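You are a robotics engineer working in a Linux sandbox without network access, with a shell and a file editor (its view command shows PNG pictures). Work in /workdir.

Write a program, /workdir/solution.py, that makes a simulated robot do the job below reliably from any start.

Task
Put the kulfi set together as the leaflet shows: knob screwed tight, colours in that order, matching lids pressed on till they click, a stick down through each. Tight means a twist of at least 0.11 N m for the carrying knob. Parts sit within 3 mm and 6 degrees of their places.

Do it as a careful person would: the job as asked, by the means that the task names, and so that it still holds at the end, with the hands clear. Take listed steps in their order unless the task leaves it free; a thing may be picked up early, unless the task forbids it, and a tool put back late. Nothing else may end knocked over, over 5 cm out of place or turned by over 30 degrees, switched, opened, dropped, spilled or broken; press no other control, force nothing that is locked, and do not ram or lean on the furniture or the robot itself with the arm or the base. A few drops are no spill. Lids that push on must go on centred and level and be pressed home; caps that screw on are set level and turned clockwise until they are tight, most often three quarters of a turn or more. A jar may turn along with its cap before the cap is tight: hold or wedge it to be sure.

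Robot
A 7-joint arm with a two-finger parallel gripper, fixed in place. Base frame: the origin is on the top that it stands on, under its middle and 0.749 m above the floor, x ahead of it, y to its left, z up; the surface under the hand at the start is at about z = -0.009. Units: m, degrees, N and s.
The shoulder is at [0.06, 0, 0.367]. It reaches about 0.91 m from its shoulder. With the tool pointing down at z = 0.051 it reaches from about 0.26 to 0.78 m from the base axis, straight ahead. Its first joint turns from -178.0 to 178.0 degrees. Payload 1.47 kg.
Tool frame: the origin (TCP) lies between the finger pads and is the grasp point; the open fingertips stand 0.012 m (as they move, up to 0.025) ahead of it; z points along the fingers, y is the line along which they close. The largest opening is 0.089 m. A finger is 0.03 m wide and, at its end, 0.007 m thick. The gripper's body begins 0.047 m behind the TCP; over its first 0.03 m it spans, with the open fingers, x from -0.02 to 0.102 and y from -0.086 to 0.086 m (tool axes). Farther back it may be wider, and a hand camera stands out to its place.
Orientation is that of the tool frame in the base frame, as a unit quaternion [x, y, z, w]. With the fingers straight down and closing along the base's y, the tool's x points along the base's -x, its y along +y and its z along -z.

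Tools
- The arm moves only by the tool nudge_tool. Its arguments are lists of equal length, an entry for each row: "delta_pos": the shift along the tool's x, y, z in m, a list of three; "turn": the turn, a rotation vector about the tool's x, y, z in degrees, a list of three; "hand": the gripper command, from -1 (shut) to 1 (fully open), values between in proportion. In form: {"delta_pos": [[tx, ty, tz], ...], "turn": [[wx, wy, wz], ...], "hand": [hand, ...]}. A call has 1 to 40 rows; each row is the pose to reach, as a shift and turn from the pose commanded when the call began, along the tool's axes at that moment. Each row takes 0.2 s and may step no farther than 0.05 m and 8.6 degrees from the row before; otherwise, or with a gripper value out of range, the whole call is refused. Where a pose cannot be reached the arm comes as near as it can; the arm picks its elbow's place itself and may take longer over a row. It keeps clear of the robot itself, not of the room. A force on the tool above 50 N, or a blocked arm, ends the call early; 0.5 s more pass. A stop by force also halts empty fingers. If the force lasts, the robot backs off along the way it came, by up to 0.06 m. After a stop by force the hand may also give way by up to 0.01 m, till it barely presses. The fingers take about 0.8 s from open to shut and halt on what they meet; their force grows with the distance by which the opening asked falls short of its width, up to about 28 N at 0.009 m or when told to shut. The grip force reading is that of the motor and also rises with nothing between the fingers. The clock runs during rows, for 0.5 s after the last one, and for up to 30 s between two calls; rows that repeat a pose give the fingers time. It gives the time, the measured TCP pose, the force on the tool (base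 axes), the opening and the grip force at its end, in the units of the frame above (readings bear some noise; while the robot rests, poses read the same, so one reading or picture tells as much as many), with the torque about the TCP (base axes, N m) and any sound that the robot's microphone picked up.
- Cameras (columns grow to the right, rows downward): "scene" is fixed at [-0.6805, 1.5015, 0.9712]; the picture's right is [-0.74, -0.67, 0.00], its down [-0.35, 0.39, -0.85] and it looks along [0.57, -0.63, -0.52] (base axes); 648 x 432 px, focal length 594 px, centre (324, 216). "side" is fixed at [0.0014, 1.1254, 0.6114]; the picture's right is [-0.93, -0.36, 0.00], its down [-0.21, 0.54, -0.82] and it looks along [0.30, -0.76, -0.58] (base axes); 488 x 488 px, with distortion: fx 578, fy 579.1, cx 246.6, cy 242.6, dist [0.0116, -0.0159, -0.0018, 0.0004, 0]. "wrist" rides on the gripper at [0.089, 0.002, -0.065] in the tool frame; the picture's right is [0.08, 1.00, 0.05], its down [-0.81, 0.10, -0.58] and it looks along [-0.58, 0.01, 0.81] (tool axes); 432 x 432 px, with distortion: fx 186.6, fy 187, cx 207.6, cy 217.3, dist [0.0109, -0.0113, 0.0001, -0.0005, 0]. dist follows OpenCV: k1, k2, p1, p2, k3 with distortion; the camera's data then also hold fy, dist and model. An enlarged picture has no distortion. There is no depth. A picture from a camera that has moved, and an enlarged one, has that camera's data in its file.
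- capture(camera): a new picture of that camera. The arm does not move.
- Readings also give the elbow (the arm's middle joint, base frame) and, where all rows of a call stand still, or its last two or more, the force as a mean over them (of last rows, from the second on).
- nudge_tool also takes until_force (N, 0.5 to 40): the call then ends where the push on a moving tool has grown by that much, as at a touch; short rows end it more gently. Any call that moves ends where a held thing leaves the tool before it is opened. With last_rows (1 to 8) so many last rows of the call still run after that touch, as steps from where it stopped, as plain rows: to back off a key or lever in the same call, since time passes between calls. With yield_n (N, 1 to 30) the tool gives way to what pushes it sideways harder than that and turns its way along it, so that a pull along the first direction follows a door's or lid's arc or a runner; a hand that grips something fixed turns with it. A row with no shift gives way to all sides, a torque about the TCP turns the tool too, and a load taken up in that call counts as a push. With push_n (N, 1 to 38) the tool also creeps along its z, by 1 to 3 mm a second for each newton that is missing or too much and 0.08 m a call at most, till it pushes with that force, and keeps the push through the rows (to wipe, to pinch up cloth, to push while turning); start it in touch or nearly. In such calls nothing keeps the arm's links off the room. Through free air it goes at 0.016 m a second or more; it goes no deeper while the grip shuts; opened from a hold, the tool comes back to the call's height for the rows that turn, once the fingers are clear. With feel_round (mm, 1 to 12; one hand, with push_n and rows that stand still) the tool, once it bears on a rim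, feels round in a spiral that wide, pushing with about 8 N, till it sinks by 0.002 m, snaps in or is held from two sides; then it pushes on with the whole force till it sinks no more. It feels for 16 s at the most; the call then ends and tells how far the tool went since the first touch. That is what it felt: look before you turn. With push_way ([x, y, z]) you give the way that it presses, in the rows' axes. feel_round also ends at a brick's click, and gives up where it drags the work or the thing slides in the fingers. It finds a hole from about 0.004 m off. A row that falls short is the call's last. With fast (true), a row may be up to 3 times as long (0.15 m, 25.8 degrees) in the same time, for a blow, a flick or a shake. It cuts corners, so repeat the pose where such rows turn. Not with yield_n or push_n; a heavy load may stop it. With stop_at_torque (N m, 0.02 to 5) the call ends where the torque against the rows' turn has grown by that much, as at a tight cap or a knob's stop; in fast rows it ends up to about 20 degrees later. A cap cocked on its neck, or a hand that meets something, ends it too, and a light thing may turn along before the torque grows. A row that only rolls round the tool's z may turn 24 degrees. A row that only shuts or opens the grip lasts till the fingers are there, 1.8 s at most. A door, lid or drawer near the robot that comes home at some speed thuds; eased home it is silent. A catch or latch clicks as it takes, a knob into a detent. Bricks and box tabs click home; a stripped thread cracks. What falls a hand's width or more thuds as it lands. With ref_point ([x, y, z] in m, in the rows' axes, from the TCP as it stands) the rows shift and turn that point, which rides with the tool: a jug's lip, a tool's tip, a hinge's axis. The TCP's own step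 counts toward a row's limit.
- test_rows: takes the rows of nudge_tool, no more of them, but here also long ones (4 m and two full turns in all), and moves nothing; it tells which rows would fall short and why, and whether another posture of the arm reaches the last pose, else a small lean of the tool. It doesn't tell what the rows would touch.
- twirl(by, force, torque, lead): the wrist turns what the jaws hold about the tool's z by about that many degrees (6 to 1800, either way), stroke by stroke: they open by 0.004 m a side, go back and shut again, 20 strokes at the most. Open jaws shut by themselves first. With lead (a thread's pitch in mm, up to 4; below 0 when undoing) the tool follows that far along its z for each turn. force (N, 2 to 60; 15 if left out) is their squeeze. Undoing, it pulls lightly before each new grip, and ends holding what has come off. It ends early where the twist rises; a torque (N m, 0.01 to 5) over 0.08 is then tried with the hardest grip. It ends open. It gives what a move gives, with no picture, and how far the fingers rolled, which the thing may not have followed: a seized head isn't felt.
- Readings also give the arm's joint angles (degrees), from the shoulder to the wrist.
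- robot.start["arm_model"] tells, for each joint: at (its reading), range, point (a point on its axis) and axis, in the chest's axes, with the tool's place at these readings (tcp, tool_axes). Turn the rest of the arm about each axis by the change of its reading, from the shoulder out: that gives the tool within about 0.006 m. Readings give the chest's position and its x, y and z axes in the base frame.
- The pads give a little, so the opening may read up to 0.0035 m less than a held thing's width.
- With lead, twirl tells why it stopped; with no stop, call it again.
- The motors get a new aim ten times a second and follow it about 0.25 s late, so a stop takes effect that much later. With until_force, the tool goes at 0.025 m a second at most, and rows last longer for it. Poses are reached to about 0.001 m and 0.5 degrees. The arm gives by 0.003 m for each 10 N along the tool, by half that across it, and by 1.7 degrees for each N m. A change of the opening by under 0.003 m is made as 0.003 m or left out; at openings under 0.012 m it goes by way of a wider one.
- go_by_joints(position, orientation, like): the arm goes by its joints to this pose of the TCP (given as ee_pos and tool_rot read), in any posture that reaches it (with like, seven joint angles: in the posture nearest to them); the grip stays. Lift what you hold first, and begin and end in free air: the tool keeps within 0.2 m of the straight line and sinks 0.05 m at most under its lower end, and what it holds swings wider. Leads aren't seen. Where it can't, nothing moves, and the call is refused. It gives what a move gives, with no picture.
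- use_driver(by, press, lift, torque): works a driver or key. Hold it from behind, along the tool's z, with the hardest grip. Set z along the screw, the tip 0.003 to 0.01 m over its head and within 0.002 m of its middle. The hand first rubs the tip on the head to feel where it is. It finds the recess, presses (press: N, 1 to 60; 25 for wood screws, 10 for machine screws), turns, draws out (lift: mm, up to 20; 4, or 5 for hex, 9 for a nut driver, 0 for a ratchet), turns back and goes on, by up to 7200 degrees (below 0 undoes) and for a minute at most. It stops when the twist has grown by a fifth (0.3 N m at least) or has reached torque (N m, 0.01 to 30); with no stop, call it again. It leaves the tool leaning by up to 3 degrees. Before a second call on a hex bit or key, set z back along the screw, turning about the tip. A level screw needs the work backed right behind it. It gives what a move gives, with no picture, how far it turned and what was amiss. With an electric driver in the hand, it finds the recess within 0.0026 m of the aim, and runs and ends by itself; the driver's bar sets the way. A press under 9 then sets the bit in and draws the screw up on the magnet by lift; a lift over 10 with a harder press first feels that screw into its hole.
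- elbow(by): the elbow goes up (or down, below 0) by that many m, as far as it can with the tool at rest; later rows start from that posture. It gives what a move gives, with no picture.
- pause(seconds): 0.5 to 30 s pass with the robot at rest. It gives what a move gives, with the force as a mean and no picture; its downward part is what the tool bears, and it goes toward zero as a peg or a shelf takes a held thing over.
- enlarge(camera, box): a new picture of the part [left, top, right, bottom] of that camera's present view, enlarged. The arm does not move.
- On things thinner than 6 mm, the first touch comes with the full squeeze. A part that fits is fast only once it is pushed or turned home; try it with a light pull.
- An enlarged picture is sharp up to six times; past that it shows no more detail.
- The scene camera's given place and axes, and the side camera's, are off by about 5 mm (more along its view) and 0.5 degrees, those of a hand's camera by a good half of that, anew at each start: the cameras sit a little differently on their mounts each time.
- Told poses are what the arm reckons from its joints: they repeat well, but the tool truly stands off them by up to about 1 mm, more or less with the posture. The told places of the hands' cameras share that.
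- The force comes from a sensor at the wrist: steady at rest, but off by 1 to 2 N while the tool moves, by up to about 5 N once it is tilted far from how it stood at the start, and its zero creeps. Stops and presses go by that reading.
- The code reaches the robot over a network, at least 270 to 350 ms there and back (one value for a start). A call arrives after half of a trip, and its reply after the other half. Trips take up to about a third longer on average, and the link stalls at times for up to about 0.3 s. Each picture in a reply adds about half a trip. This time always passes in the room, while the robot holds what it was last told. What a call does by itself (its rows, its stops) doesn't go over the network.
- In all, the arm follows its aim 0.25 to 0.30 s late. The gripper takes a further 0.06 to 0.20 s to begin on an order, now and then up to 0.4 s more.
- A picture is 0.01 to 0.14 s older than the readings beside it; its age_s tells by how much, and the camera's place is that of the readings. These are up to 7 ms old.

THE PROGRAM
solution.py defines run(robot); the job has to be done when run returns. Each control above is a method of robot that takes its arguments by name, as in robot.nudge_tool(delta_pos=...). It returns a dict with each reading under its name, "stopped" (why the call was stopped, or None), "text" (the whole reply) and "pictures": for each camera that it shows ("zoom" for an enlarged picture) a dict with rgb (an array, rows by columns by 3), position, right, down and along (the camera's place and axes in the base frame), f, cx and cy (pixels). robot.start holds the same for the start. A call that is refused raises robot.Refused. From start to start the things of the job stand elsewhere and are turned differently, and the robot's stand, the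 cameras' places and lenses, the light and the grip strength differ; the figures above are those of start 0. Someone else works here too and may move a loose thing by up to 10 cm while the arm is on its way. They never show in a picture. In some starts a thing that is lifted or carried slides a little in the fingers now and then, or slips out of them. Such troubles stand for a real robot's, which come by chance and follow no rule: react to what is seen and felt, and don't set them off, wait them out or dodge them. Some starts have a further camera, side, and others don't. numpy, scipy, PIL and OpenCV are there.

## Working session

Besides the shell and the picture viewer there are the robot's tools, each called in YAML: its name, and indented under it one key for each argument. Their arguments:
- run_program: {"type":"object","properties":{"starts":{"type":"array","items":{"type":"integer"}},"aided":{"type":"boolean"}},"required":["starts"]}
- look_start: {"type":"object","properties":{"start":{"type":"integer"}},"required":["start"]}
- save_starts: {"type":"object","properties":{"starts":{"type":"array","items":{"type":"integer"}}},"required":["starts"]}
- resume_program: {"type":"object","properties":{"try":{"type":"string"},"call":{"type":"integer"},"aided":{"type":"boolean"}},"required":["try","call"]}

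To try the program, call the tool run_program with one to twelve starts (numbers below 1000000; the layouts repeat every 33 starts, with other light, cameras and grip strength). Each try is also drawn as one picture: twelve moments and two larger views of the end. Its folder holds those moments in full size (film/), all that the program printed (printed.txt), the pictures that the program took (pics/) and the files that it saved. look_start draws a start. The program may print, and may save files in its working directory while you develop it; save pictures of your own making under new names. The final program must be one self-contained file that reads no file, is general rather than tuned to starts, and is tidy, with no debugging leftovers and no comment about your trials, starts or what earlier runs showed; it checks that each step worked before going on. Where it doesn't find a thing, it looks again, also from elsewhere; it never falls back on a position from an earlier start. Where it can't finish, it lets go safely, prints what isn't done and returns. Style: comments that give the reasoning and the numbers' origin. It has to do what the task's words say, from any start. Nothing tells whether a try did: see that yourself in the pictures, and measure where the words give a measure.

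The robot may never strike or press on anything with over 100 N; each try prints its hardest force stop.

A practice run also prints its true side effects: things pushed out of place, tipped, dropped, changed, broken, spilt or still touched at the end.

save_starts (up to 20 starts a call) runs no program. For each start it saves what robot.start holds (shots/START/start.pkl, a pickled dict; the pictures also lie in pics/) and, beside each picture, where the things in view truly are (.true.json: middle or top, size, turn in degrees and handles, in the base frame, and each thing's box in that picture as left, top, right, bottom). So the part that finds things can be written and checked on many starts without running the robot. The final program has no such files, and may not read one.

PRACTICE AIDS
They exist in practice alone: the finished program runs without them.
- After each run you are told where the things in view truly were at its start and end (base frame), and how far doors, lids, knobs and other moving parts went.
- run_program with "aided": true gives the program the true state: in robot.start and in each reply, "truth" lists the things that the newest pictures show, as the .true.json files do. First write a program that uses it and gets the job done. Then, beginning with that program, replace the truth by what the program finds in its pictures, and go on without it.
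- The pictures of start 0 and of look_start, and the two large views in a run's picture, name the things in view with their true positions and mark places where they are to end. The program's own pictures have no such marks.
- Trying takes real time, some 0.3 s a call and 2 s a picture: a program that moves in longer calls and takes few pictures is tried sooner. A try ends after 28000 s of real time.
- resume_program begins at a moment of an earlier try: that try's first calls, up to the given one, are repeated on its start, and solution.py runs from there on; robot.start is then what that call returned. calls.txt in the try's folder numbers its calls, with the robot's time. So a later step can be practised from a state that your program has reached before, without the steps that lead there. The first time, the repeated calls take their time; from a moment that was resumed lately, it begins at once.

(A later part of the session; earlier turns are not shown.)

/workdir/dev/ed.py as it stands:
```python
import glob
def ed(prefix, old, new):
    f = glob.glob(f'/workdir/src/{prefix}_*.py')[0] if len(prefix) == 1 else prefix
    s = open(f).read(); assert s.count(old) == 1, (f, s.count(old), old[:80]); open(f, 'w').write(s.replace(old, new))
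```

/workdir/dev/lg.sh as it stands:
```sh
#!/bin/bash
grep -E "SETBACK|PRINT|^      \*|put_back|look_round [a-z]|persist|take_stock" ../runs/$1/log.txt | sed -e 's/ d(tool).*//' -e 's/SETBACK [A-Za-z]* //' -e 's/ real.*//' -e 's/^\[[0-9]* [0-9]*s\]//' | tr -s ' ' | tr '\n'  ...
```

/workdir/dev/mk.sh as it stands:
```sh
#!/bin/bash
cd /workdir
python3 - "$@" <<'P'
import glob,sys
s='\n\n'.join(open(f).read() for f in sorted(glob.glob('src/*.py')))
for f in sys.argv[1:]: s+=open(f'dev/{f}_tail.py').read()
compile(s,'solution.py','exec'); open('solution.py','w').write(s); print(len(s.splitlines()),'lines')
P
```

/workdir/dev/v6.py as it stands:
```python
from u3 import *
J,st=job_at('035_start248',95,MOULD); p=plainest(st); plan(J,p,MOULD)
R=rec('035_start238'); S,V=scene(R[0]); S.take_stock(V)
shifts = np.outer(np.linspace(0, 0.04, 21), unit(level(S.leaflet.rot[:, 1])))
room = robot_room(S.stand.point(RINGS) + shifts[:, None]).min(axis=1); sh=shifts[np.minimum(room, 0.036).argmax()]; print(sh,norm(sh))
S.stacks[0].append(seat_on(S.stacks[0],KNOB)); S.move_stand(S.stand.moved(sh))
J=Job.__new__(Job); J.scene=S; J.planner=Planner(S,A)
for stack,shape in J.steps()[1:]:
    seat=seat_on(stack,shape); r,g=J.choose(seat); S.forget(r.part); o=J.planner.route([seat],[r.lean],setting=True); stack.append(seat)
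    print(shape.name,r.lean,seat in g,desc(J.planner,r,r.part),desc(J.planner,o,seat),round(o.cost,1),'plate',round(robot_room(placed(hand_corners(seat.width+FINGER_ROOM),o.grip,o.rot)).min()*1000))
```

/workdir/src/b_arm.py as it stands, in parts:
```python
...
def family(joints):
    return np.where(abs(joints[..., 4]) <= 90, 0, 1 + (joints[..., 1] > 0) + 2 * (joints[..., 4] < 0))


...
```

```bash
cd /workdir/dev; grep -E "approach>|persist" ../runs/037_start238/log.txt | grep -A2 "pink mould" | cut -c1-130; python3 - <<'P'
from ed import ed
ed('b','''    possible = (spare.min(axis=-1) > 3) & (room > 0)
    possible &= (family(joints) > 0) | (abs(joints[..., 2]) <= 90) & (joints[..., 5] > 0)
''','''    usual = family(joints) == 0
    cost += usual * np.maximum(abs(joints[..., 2]) - 90, 0) / 30
    possible = (spare.min(axis=-1) > 3) & (room > 0) & (~usual | (abs(joints[..., 2]) < 120) & (joints[..., 5] > 0))
    possible &= abs(joints[..., 0] + joints[..., 2]) < 180      # the pole bars the way round the back
''')
P
./mk.sh; sed -i '2d' v6.py; sed -i 's/J.steps()\[1:\]/J.steps()[1:7]/; s/print(shape.name,/print(r.joints.round(),/' v6.py; python3 v6.py; ls *.py | tr '\n' ' '
```

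```text
[284 641s] persist> ======== pink mould r 0.234 real 695
[286 645s] approach> grip [ 73.2 382.3 102.8] yaw -8 lean 5 q [ 92. -19.  -3. 140.  -2.  54.  10.]
[294 659s] approach> grip [176.  203.9 105.3] yaw 130 lean 5 q [  64.  -46.   -6.  156.   -0.   73. -130.]
[311 694s] persist> ======== pink mould r 0.360 real 751
[313 699s] approach> grip [-130.   384.9   92. ] yaw -6 lean -10 q [ 33.  18.  90. 116. -16.  75.  20.]
[321 713s] approach> grip [235.4 316.7 105.2] yaw -1 lean -10 q [ 56. -11.   5. 130.   1.  72.   0.]
1778 lines
[0.0259 0.022  0.    ] 0.034
[105. -27.  -8. 145.  -4.  62.   0.] 0.0 True | r 0.33 y 4 f0 room 15 | r 0.27 y -42 f0 room 8 1.6 plate 8
[ 31.  -4.  61. 122.   4.  60. -50.] 0.0 True | r 0.45 y 47 f0 room 17 | r 0.33 y -21 f0 room 12 0.2 plate 79
[ 72.  10.  26. 109.  -5.  63.  20.] 0.0 True | r 0.51 y -16 f0 room 19 | r 0.27 y 51 f0 room 12 0.9 plate 35
[ 66.  24.  57. 100. -22.  68.   0.] 0.0 True | r 0.54 y 15 f0 room 20 | r 0.33 y 30 f0 room 13 0.2 plate 61
[ 96. -16.  -8. 136.  -2.  60.   0.] 0.0 True | r 0.38 y 2 f0 room 17 | r 0.23 y -51 f0 room 2 5.2 plate 17
[ 17.  29. 108. 126. -30.  67.   0.] 0.0 True | r 0.43 y 24 f0 room 20 | r 0.36 y -1 f0 room 3 2.3 plate 83
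base.py base2.py base3.py chaos_tail.py debug_tail.py ed.py f1.py f2.py f3.py f4.py fit0.py fit1.py fit2.py ik.py k1.py k2.py ld.py mont.py p1.py pk.py plate.py probe_tail.py rv.py s1.py s2.py s3.py s4.py sc.py st.py stiff.py t1.py t2.py t3.py t4.py tr.py tumble_tail.py u1.py u2.py u3.py u4.py u5.py u6.py u7.py u8.py v1.py v10.py v11.py v2.py v3.py v4.py v5.py v6.py v7.py v8.py v9.py 
```

```bash
cd /workdir; ls; ls src dev runs | head -150; cat dev/mk.sh
```

```text
backup
dev
pics
runs
shots
solution.py
src
start0
dev:
base.py
base2.py
base3.py
cal.pkl
chaos_tail.py
debug_tail.py
ed.py
f1.py
f2.py
f3.py
f3a.txt
f3b.txt
f4.py
fit0.py
fit1.py
fit2.py
held.pkl
held2.pkl
ik.py
k1.py
k2.py
ld.py
lg.sh
lp.pkl
m0.png
m1.png
m2.png
mk.sh
mont.py
p1.py
par.pkl
par2.pkl
pk.py
plate.py
probe_tail.py
rv.py
s1.py
s2.py
s3.py
s4.py
sc.py
st.py
stiff.py
t1.py
t2.py
t3.py
t4.py
tr.py
tumble_tail.py
u1.py
u2.py
u3.py
u4.py
u5.py
u6.py
u7.py
u8.py
up.pkl
v1.py
v10.py
v11.py
v2.py
v3.py
v4.py
v5.py
v6.py
v7.py
v8.py
v9.py

runs:
003_start7
004_start2
005_start1
006_start1
007_start1
008_start0
008_start1
008_start12
008_start2
008_start20
008_start3
008_start4
008_start5
008_start6
008_start7
008_start8
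008_start9
009_start8
010_start8
011_start8
012_start19
013_start20
014_start8
015_start8
016_start8
017_start8
018_start8
019_start33
019_start36
019_start40
019_start45
019_start48
019_start52
019_start53
019_start61
020_start66
020_start67
020_start85
020_start86
021_start20
022_start20
023_start100
023_start102
023_start107
023_start111
023_start114
023_start118
023_start119
023_start124
024_start102
025_start100
025_start102
025_start107
025_start132
025_start135
025_start140
025_start144
025_start151
026_start132
027_start132
028_start132
029_start165
029_start168
029_start173
029_start177
029_start184
029_start185
030_start34
030_start35
030_start37
030_start38
030_start39
030_start42
030_start43
030_start44
031_start132
031_start208
031_start209
#!/bin/bash
cd /workdir
python3 - "$@" <<'P'
import glob,sys
s='\n\n'.join(open(f).read() for f in sorted(glob.glob('src/*.py')))
for f in sys.argv[1:]: s+=open(f'dev/{f}_tail.py').read()
compile(s,'solution.py','exec'); open('solution.py','w').write(s); print(len(s.splitlines()),'lines')
P
```

```bash
cd /workdir; ls runs | tail -12; dev/mk.sh debug; grep -n "def strain" -A45 src/g_*.py
```

```text
035_start245
035_start246
035_start247
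035_start248
036_start248
037_start238
037_start248
037_start249
037_start251
037_start252
037_start260
037_start271
1855 lines
```

run_program:
  starts: [271,304,284,272,279,298]

```text
start 271: the program ran to its end; ended at 1398 s after 704 calls; force stops 0; side effects: none; picture: runs/038_start271/film.png
truly, at the start (base frame, m): kulfi stand middle [0.179, 0.237, 0.057], turned -58.0 degrees; green kulfi mould middle [-0.166, 0.49, 0.044], turned -51.0 degrees; bamboo stick middle [0.139, 0.478, 0.077], turned -70.0 degrees; yellow kulfi mould middle [0.034, 0.453, 0.048], turned -76.0 degrees; bamboo stick middle [0.108, 0.464, 0.077], turned -62.0 degrees; pink kulfi mould middle [0.074, 0.383, 0.048], turned -118.0 degrees; bamboo stick middle [0.121, 0.521, 0.077], turned -35.0 degrees; green kulfi mould middle [0.003, 0.509, 0.048], turned -134.0 degrees; bamboo stick middle [0.088, 0.503, 0.077], turned -62.0 degrees; yellow kulfi mould middle [0.026, 0.326, 0.048], turned 166.0 degrees; bamboo stick middle [0.099, 0.557, 0.077], turned -30.0 degrees; pink kulfi mould middle [-0.127, 0.382, 0.044], turned 177.0 degrees; bamboo stick middle [0.07, 0.546, 0.077], turned -131.0 degrees; carrying knob middle [0.403, 0.147, 0.017], turned -109.0 degrees; green mould lid middle [0.478, -0.007, 0.011], turned 112.0 degrees; yellow mould lid middle [0.388, -0.001, 0.011], turned -134.0 degrees
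truly, at the end (base frame, m): kulfi stand middle [0.205, 0.26, 0.057], turned -58.0 degrees; green kulfi mould middle [0.173, 0.313, 0.052], turned -120.0 degrees; bamboo stick middle [0.238, 0.205, 0.081], turned -81.0 degrees; yellow kulfi mould middle [0.268, 0.261, 0.052], turned 74.0 degrees; bamboo stick middle [0.175, 0.203, 0.081], turned -33.0 degrees; pink kulfi mould middle [0.176, 0.203, 0.052], turned -3.0 degrees; bamboo stick middle [0.268, 0.262, 0.081], turned -62.0 degrees; green kulfi mould middle [0.238, 0.206, 0.052], turned 166.0 degrees; bamboo stick middle [0.142, 0.258, 0.081], turned -78.0 degrees; yellow kulfi mould middle [0.142, 0.258, 0.052], turned 66.0 degrees; bamboo stick middle [0.235, 0.314, 0.081], turned -72.0 degrees; pink kulfi mould middle [0.235, 0.314, 0.052], turned -25.0 degrees; bamboo stick middle [0.174, 0.313, 0.081], turned -151.0 degrees; carrying knob middle [0.205, 0.26, 0.124], turned 37.0 degrees; green mould lid middle [0.238, 0.206, 0.103], turned 168.0 degrees; yellow mould lid middle [0.142, 0.258, 0.103], turned -63.0 degrees

start 304: the program ran to its end; ended at 1632 s after 825 calls; force stops 0; side effects: none; picture: runs/038_start304/film.png
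truly, at the start (base frame, m): kulfi stand middle [0.179, 0.237, 0.057], turned -58.0 degrees; green kulfi mould middle [-0.166, 0.49, 0.044], turned -51.0 degrees; bamboo stick middle [0.139, 0.478, 0.077], turned -70.0 degrees; yellow kulfi mould middle [0.034, 0.453, 0.048], turned -76.0 degrees; bamboo stick middle [0.108, 0.464, 0.077], turned -62.0 degrees; pink kulfi mould middle [0.074, 0.383, 0.048], turned -118.0 degrees; bamboo stick middle [0.121, 0.521, 0.077], turned -35.0 degrees; green kulfi mould middle [0.003, 0.509, 0.048], turned -134.0 degrees; bamboo stick middle [0.088, 0.503, 0.077], turned -62.0 degrees; yellow kulfi mould middle [0.026, 0.326, 0.048], turned 166.0 degrees; bamboo stick middle [0.099, 0.557, 0.077], turned -30.0 degrees; pink kulfi mould middle [-0.127, 0.382, 0.044], turned 177.0 degrees; bamboo stick middle [0.07, 0.546, 0.077], turned -131.0 degrees; carrying knob middle [0.403, 0.147, 0.017], turned -109.0 degrees; green mould lid middle [0.478, -0.007, 0.011], turned 112.0 degrees; yellow mould lid middle [0.388, -0.001, 0.011], turned -134.0 degrees
truly, at the end (base frame, m): kulfi stand middle [0.201, 0.256, 0.057], turned -59.0 degrees; green kulfi mould middle [0.168, 0.309, 0.052], turned -120.0 degrees; bamboo stick middle [0.171, 0.2, 0.081], turned -80.0 degrees; yellow kulfi mould middle [0.264, 0.257, 0.052], turned 21.0 degrees; bamboo stick middle [0.233, 0.201, 0.081], turned -2.0 degrees; pink kulfi mould middle [0.171, 0.2, 0.052], turned -7.0 degrees; bamboo stick middle [0.265, 0.257, 0.081], turned -62.0 degrees; green kulfi mould middle [0.233, 0.201, 0.052], turned 169.0 degrees; bamboo stick middle [0.138, 0.253, 0.081], turned -73.0 degrees; yellow kulfi mould middle [0.138, 0.254, 0.052],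 turned 109.0 degrees; bamboo stick middle [0.232, 0.31, 0.081], turned -73.0 degrees; pink kulfi mould middle [0.231, 0.31, 0.052], turned -33.0 degrees; bamboo stick middle [0.169, 0.309, 0.081], turned -151.0 degrees; carrying knob middle [0.201, 0.256, 0.124], turned -144.0 degrees; green mould lid middle [0.168, 0.309, 0.103], turned -167.0 degrees; yellow mould lid middle [0.264, 0.257, 0.103], turned -89.0 degrees
65 no black knob is in sight
539 no green lid is in sight

start 284: the program ran to its end; ended at 1569 s after 794 calls; force stops 0; side effects: none; picture: runs/038_start284/film.png
truly, at the start (base frame, m): kulfi stand middle [0.248, 0.107, 0.064], turned -84.0 degrees; pink kulfi mould middle [0.252, 0.265, 0.053], turned 133.0 degrees; bamboo stick middle [0.334, 0.34, 0.086], turned -61.0 degrees; green kulfi mould middle [0.133, 0.259, 0.053], turned -47.0 degrees; bamboo stick middle [0.296, 0.333, 0.086], turned -77.0 degrees; yellow kulfi mould middle [0.187, 0.35, 0.053], turned -52.0 degrees; bamboo stick middle [0.321, 0.39, 0.086], turned -77.0 degrees; pink kulfi mould middle [0.019, 0.363, 0.05], turned -49.0 degrees; bamboo stick middle [0.29, 0.379, 0.086], turned -89.0 degrees; green kulfi mould middle [0.181, 0.444, 0.053], turned -112.0 degrees; bamboo stick middle [0.314, 0.437, 0.086], turned -40.0 degrees; yellow kulfi mould middle [0.095, 0.414, 0.053], turned 128.0 degrees; bamboo stick middle [0.278, 0.428, 0.086], turned -78.0 degrees; carrying knob middle [0.28, -0.069, 0.02], turned -48.0 degrees; pink mould lid middle [0.38, -0.15, 0.013], turned 150.0 degrees; green mould lid middle [0.209, -0.116, 0.013], turned 1.0 degrees
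truly, at the end (base frame, m): kulfi stand middle [0.248, 0.107, 0.064], turned -84.0 degrees; pink kulfi mould middle [0.254, 0.038, 0.058], turned 74.0 degrees; bamboo stick middle [0.184, 0.136, 0.091], turned -82.0 degrees; green kulfi mould middle [0.184, 0.135, 0.058], turned -144.0 degrees; bamboo stick middle [0.193, 0.067, 0.091], turned -84.0 degrees; yellow kulfi mould middle [0.193, 0.067, 0.058], turned 57.0 degrees; bamboo stick middle [0.242, 0.176, 0.091], turned -134.0 degrees; pink kulfi mould middle [0.241, 0.176, 0.058], turned -117.0 degrees; bamboo stick middle [0.255, 0.038, 0.091], turned 50.0 degrees; green kulfi mould middle [0.311, 0.079, 0.058], turned 104.0 degrees; bamboo stick middle [0.304, 0.148, 0.091], turned -74.0 degrees; yellow kulfi mould middle [0.304, 0.148, 0.058], turned -61.0 degrees; bamboo stick middle [0.312, 0.078, 0.091], turned -88.0 degrees; carrying knob middle [0.248, 0.107, 0.137], turned 61.0 degrees; pink mould lid middle [0.254, 0.038, 0.115], turned 158.0 degrees; green mould lid middle [0.311, 0.079, 0.115], turned 71.0 degrees
496 the green lid is not where it should be

start 272: the program ran to its end; ended at 1442 s after 761 calls; force stops 0; side effects: none; picture: runs/038_start272/film.png
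truly, at the start (base frame, m): kulfi stand middle [0.255, 0.191, 0.063], turned -88.0 degrees; green kulfi mould middle [0.063, 0.551, 0.053], turned 15.0 degrees; bamboo stick middle [0.289, 0.431, 0.085], turned -79.0 degrees; pink kulfi mould middle [0.13, 0.525, 0.053], turned -9.0 degrees; bamboo stick middle [0.248, 0.427, 0.085], turned -110.0 degrees; yellow kulfi mould middle [0.147, 0.454, 0.053], turned 11.0 degrees; bamboo stick middle [0.28, 0.478, 0.085], turned -49.0 degrees; green kulfi mould middle [0.114, 0.366, 0.053], turned -65.0 degrees; bamboo stick middle [0.245, 0.468, 0.085], turned -96.0 degrees; pink kulfi mould middle [0.045, 0.487, 0.053], turned -164.0 degrees; bamboo stick middle [0.27, 0.525, 0.085], turned -77.0 degrees; yellow kulfi mould middle [0.178, 0.367, 0.053], turned 142.0 degrees; bamboo stick middle [0.234, 0.518, 0.085], turned -56.0 degrees; carrying knob middle [0.364, -0.015, 0.02], turned 99.0 degrees; green mould lid middle [0.177, 0.034, 0.013], turned 42.0 degrees; pink mould lid middle [0.201, -0.066, 0.013], turned -117.0 degrees
truly, at the end (base frame, m): kulfi stand middle [0.255, 0.191, 0.063], turned -88.0 degrees; green kulfi mould middle [0.253, 0.26, 0.057], turned -24.0 degrees; bamboo stick middle [0.258, 0.124, 0.089], turned -110.0 degrees; pink kulfi mould middle [0.315, 0.159, 0.057], turned -159.0 degrees; bamboo stick middle [0.197, 0.154, 0.089], turned 25.0 degrees; yellow kulfi mould middle [0.312, 0.227, 0.057], turned -168.0 degrees; bamboo stick middle [0.314, 0.158, 0.089], turned -66.0 degrees; green kulfi mould middle [0.258, 0.123, 0.057], turned 81.0 degrees; bamboo stick middle [0.194, 0.223, 0.089], turned -156.0 degrees; pink kulfi mould middle [0.194, 0.222, 0.057], turned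 146.0 degrees; bamboo stick middle [0.312, 0.227, 0.089], turned -107.0 degrees; yellow kulfi mould middle [0.197, 0.154, 0.057], turned 102.0 degrees; bamboo stick middle [0.252, 0.259, 0.089], turned -75.0 degrees; carrying knob middle [0.255, 0.191, 0.135], turned 100.0 degrees; green mould lid middle [0.253, 0.26, 0.113], turned 102.0 degrees; pink mould lid middle [0.315, 0.159, 0.113], turned -67.0 degrees
651 the stick is no longer where it was

start 279: the program ran to its end; ended at 1647 s after 867 calls; force stops 0; side effects: none; picture: runs/038_start279/film.png
truly, at the start (base frame, m): kulfi stand middle [0.281, 0.042, 0.054], turned -118.0 degrees; green kulfi mould middle [0.399, 0.351, 0.045], turned 127.0 degrees; bamboo stick middle [0.44, 0.222, 0.075], turned -117.0 degrees; pink kulfi mould middle [0.276, 0.331, 0.045], turned 0.0 degrees; bamboo stick middle [0.409, 0.238, 0.075], turned -117.0 degrees; yellow kulfi mould middle [0.354, 0.277, 0.045], turned -39.0 degrees; bamboo stick middle [0.461, 0.264, 0.075], turned -117.0 degrees; green kulfi mould middle [0.362, 0.191, 0.045], turned -6.0 degrees; bamboo stick middle [0.432, 0.275, 0.075], turned -157.0 degrees; pink kulfi mould middle [0.237, 0.431, 0.041], turned -3.0 degrees; bamboo stick middle [0.482, 0.305, 0.075], turned -124.0 degrees; yellow kulfi mould middle [0.272, 0.226, 0.045], turned -146.0 degrees; bamboo stick middle [0.456, 0.321, 0.075], turned -63.0 degrees; carrying knob middle [0.305, -0.329, 0.013], turned -159.0 degrees; green mould lid middle [0.162, -0.163, 0.007], turned 154.0 degrees; pink mould lid middle [0.211, -0.277, 0.007], turned -99.0 degrees
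truly, at the end (base frame, m): kulfi stand middle [0.281, 0.042, 0.054], turned -119.0 degrees; green kulfi mould middle [0.313, 0.1, 0.049], turned 5.0 degrees; bamboo stick middle [0.25, -0.015, 0.08], turned -134.0 degrees; pink kulfi mould middle [0.247, 0.099, 0.049], turned 100.0 degrees; bamboo stick middle [0.216, 0.04, 0.08], turned 148.0 degrees; yellow kulfi mould middle [0.347, 0.043, 0.049], turned 130.0 degrees; bamboo stick middle [0.315, -0.015, 0.08], turned -76.0 degrees; green kulfi mould middle [0.25, -0.015, 0.049], turned -46.0 degrees; bamboo stick middle [0.247, 0.099, 0.08], turned -136.0 degrees; pink kulfi mould middle [0.314, -0.014, 0.049], turned -150.0 degrees; bamboo stick middle [0.347, 0.043, 0.08], turned -177.0 degrees; yellow kulfi mould middle [0.216, 0.04, 0.049], turned -9.0 degrees; bamboo stick middle [0.314, 0.1, 0.08], turned 167.0 degrees; carrying knob middle [0.281, 0.042, 0.124], turned 179.0 degrees; green mould lid middle [0.313, 0.1, 0.103], turned -137.0 degrees; pink mould lid middle [0.247, 0.099, 0.103], turned -9.0 degrees
674 the stick is no longer where it was
769 it slipped out of the fingers

start 298: the program ran to its end; ended at 1434 s after 735 calls; force stops 0; side effects: none; picture: runs/038_start298/film.png
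truly, at the start (base frame, m): kulfi stand middle [0.294, 0.12, 0.053], turned -90.0 degrees; pink kulfi mould middle [0.284, 0.292, 0.044], turned -31.0 degrees; bamboo stick middle [0.388, 0.341, 0.074], turned -130.0 degrees; green kulfi mould middle [0.047, 0.363, 0.04], turned -54.0 degrees; bamboo stick middle [0.36, 0.333, 0.074], turned -78.0 degrees; yellow kulfi mould middle [0.254, 0.375, 0.044], turned 168.0 degrees; bamboo stick middle [0.379, 0.385, 0.074], turned -132.0 degrees; pink kulfi mould middle [-0.051, 0.384, 0.04], turned -102.0 degrees; bamboo stick middle [0.351, 0.377, 0.074], turned -78.0 degrees; green kulfi mould middle [0.245, 0.473, 0.044], turned -56.0 degrees; bamboo stick middle [0.375, 0.428, 0.074], turned -78.0 degrees; yellow kulfi mould middle [0.169, 0.318, 0.044], turned -153.0 degrees; bamboo stick middle [0.341, 0.421, 0.074], turned -78.0 degrees; carrying knob middle [0.289, -0.126, 0.013], turned 172.0 degrees; pink mould lid middle [0.403, -0.159, 0.006], turned 163.0 degrees; green mould lid middle [0.369, -0.08, 0.006], turned -145.0 degrees
truly, at the end (base frame, m): kulfi stand middle [0.293, 0.12, 0.053], turned -90.0 degrees; pink kulfi mould middle [0.293, 0.056, 0.048], turned 154.0 degrees; bamboo stick middle [0.293, 0.056, 0.078], turned -179.0 degrees; green kulfi mould middle [0.238, 0.153, 0.048], turned -154.0 degrees; bamboo stick middle [0.237, 0.089, 0.078], turned 64.0 degrees; yellow kulfi mould middle [0.349, 0.153, 0.048], turned -122.0 degrees; bamboo stick middle [0.293, 0.185, 0.078], turned -92.0 degrees; pink kulfi mould middle [0.293, 0.184, 0.048], turned -53.0 degrees; bamboo stick middle [0.239, 0.154, 0.078], turned 112.0 degrees; green kulfi mould middle [0.349, 0.088, 0.048],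 turned -95.0 degrees; bamboo stick middle [0.35, 0.153, 0.078], turned -89.0 degrees; yellow kulfi mould middle [0.237, 0.089, 0.048], turned 170.0 degrees; bamboo stick middle [0.349, 0.087, 0.078], turned 151.0 degrees; carrying knob middle [0.293, 0.12, 0.121], turned 72.0 degrees; pink mould lid middle [0.293, 0.184, 0.101], turned -118.0 degrees; green mould lid middle [0.349, 0.088, 0.101], turned -105.0 degrees
626 the stick is no longer where it was
```

View /workdir/runs/038_start279/film.png

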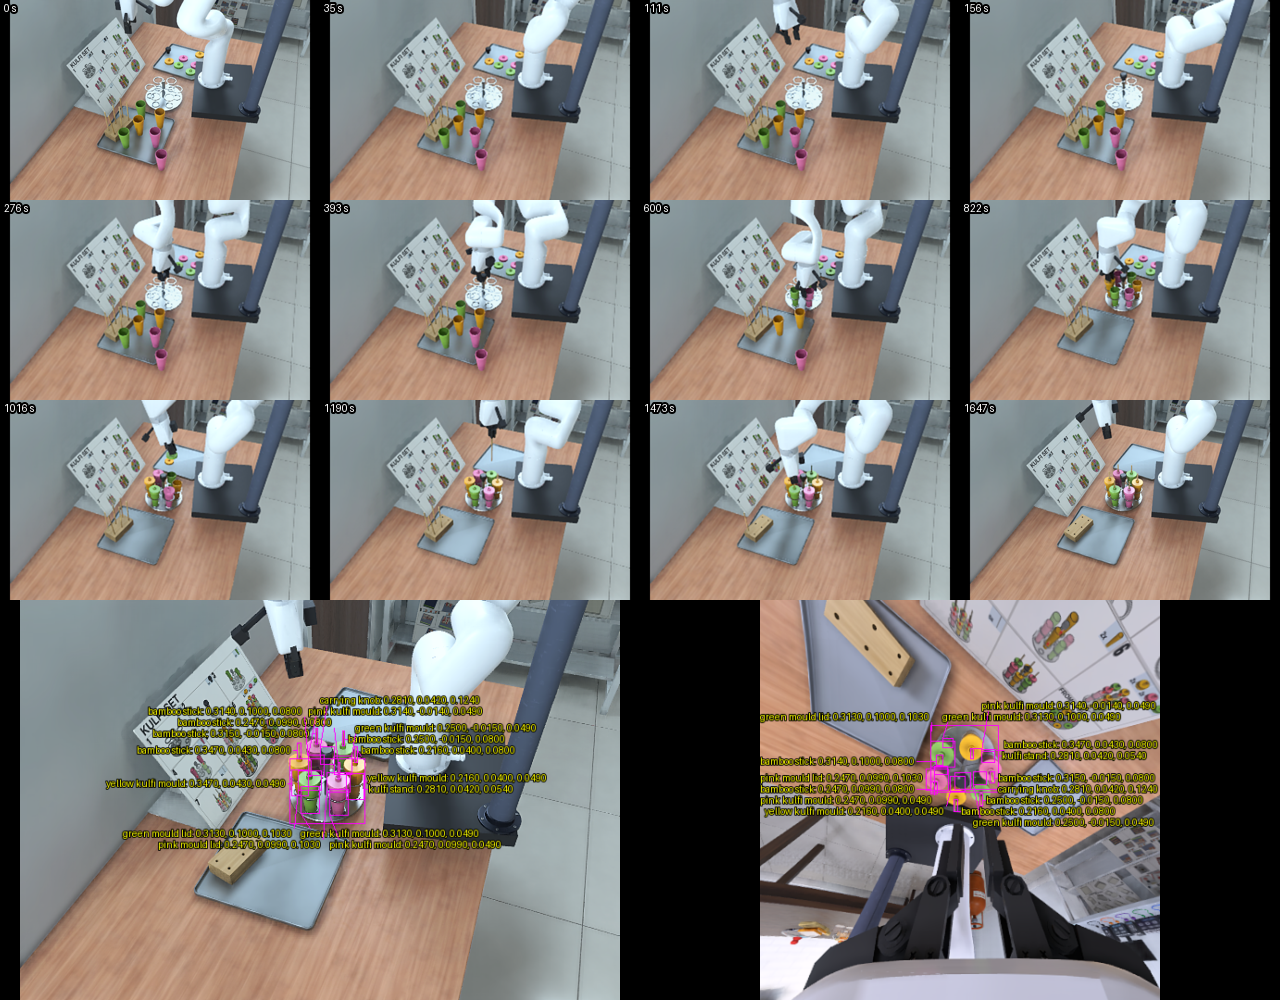

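```bash
cd /workdir; cp -r src backup/src_038; ls runs/038_start279 runs/038_start279/film; cd dev; python3 st.py 038; ./lg.sh 038_start279 | tail -30
```

```text
runs/038_start279:
calls.txt
film
film.png
log.txt
pics
printed.txt
rec.pkl
solution.py

runs/038_start279/film:
00_0s.png
01_35s.png
02_111s.png
03_156s.png
04_276s.png
05_393s.png
06_600s.png
07_822s.png
08_1016s.png
09_1190s.png
10_1473s.png
11_1647s.png
fit_held knob 12 min [ 0.55  0.1  -0.8  -0.2  -0.7  -1.  ] p5 0.55 max [0.63 1.2  0.3  0.9  1.   0.1 ]
fit_held lid 72 min [ 0.66  0.   -0.7  -0.8  -1.4  -0.3 ] p5 0.67 max [0.79 0.7  0.7  0.6  0.1  0.5 ]
fit_held mould 76 min [ 0.74  0.2  -2.8  -0.7  -1.4  -0.5 ] p5 0.75 max [0.86 0.9  0.3  1.1  1.9  0.3 ]
look_round knob 1 min [ 0.63  1.1   0.7   1.8  -0.7   2.1 ] p5 0.63 max [ 0.63  1.1   0.7   1.8  -0.7   2.1 ]
look_round lid 2 min [ 0.88  0.3   2.4  -0.3   1.5   4.  ] p5 0.88 max [0.88 0.3  2.7  1.   2.8  7.6 ]
lower False mould 1 min [-1.3  0.5 70.6 -0.   0.2 -0.3] p5 -1.30 max [-1.3  0.5 70.6 -0.   0.2 -0.3]
lower True knob 6 min [-0.7 -0.7 -0.2 -1.8 -0.6 -1. ] p5 -0.70 max [ 0.   0.3  1.5 -0.2  0.5  1.2]
lower True lid 36 min [-0.3 -0.3 -0.1 -0.7 -0.7 -0.2] p5 -0.10 max [0.8 0.7 1.4 0.4 0.7 2.5]
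lower True mould 36 min [-1.1 -1.  -2.4 -0.7 -0.8 -0.1] p5 -0.70 max [1.3 1.4 0.2 0.6 1.  1. ]
lower True stick 36 min [-1.1 -1.  -2.8 -0.4 -0.4  0. ] p5 -0.62 max [1.3 1.  0.1 0.4 0.4 0.9]
measure_inspect knob 6 min [ 0.51  0.2  -0.4  -2.   -2.5  -0.2 ] p5 0.52 max [ 0.79  0.5   0.5   0.5  -0.2   0.3 ]
measure_inspect lid 36 min [ 0.66  0.   -1.3  -0.8   0.1  -0.2 ] p5 0.68 max [0.83 0.5  1.2  0.7  1.   0.5 ]
measure_inspect mould 36 min [ 0.9  0.  -1.7 -1.1 -1.4 -0.4] p5 0.91 max [0.97 1.   1.3  1.   0.6  0.9 ]
measure_inspect stick 36 min [ 0.58  0.3  -1.2  -0.9  -0.6   0.2 ] p5 0.73 max [0.9 1.  1.4 0.6 0.3 1. ]
measure_screw knob 6 min [ 0.58  0.1  -0.6  -0.8  -2.4   0.  ] p5 0.58 max [ 0.76  0.6   0.7   0.3  -0.4   0.5 ]
measure_set_down lid 36 min [ 0.73  0.1  -1.4  -0.6  -0.3  -0.5 ] p5 0.76 max [0.88 0.7  2.2  1.5  1.4  0.4 ]
measure_set_down mould 36 min [ 0.72  0.   -1.6  -1.9  -1.7  -0.4 ] p5 0.73 max [0.97 0.4  1.9  1.5  0.7  0.4 ]
measure_set_down ring 37 min [ 0.52  0.   -1.9  -2.7  -1.5  -2.7 ] p5 0.56 max [0.83 2.7  2.8  1.7  0.3  0.1 ]
measure_set_down stand 6 min [ 0.74  0.1  -0.   -0.3  -0.4  -0.2 ] p5 0.74 max [0.81 0.2  0.4  0.5  0.1  0.1 ]
measure_straddle knob 12 min [ 0.51  0.   -0.5  -0.3  -2.1  -0.7 ] p5 0.60 max [0.78 0.4  0.4  0.4  0.8  0.3 ]
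measure_straddle lid 37 min [ 0.03  0.   -0.9  -0.5  -1.1  -0.4 ] p5 0.73 max [0.85 0.4  0.8  0.2  0.3  0.4 ]
measure_straddle mould 36 min [ 0.84  0.   -0.9  -0.3  -0.6  -0.5 ] p5 0.87 max [0.95 0.5  0.6  0.6  0.5  0.1 ]
measure_straddle stick 37 min [ 0.53  0.7  -2.   -0.7  -0.5  -1.4 ] p5 0.57 max [0.88 4.7  0.6  0.3  1.4  1.5 ]
press None 36 min [-3.8 -3.7 10.1] p5 -2.92 max [ 0.6  1.1 24.1]
recheck knob 5 min [ 0.67  0.   -0.6  -1.1  -1.6   0.  ] p5 0.68 max [0.78 0.   1.   1.1  2.2  0.  ]
recheck lid 36 min [ 0.69  0.   -1.3  -4.8  -4.3   0.  ] p5 0.74 max [0.88 0.   3.5  3.8  5.   0.  ]
recheck mould 36 min [ 0.86  0.   -2.6  -1.7  -5.9   0.  ] p5 0.86 max [0.95 0.   2.1  2.1  3.5  0.  ]
screw None 6 min [19.] p5 19.25 max [49.]
sweep knob 5 min [0.68] p5 0.69 max [0.83]
sweep lid 38 min [0.65] p5 0.67 max [0.85]
sweep mould 42 min [0.74] p5 0.77 max [0.97]
sweep stick 53 min [0.35] p5 0.42 max [0.82]
 take_stock #0; 
 black knob r 0.226; 
 green mould r 0.191; 
 green mould r 0.272; 
 pink mould r 0.212; 
 pink mould r 0.256; 
 yellow mould r 0.161; 
 yellow mould r 0.291; 
 yellow lid r 0.291; 
 green lid r 0.272; 
 pink lid r 0.256; 
 pink lid r 0.212; 
 green lid r 0.191; 
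 yellow lid r 0.161; 
 yellow stick r 0.161; 
 green stick r 0.191; 
 pink stick r 0.212; 
 pink stick r 0.256; 
 green stick r 0.272; the stick is no longer where it was; take_stock #97; * stick [486. 304.9 0.3] tilt 2.4 m 0.69; * stick [453.6 318.5 0.4] tilt 3.7 m 0.80; 
 yellow stick r 0.291; it slipped out of the fingers; take_stock #103; * stick [487.5 305.9 -0.1] tilt 4.6 m 0.67;
```

```bash
cd /workdir; dev/mk.sh; md5sum solution.py; grep -n "open(\|pickle\|truth\|print(\|import " solution.py; python3 -m pyflakes solution.py 2>&1 | head
```

```text
1778 lines
023b0691292009458e574753d41b1d80  solution.py
10:import contextlib
11:import itertools
12:from collections import Counter
13:from dataclasses import dataclass, field, replace
15:import cv2
16:import numpy as np
17:from scipy.spatial.transform import Rotation
1777:        print(f"Stopped: {trouble}.  Not fitted:", ", ".join(f"{count} x {name}" for name, count in left.items()) or "all")
python3.13: No module named pyflakes
```

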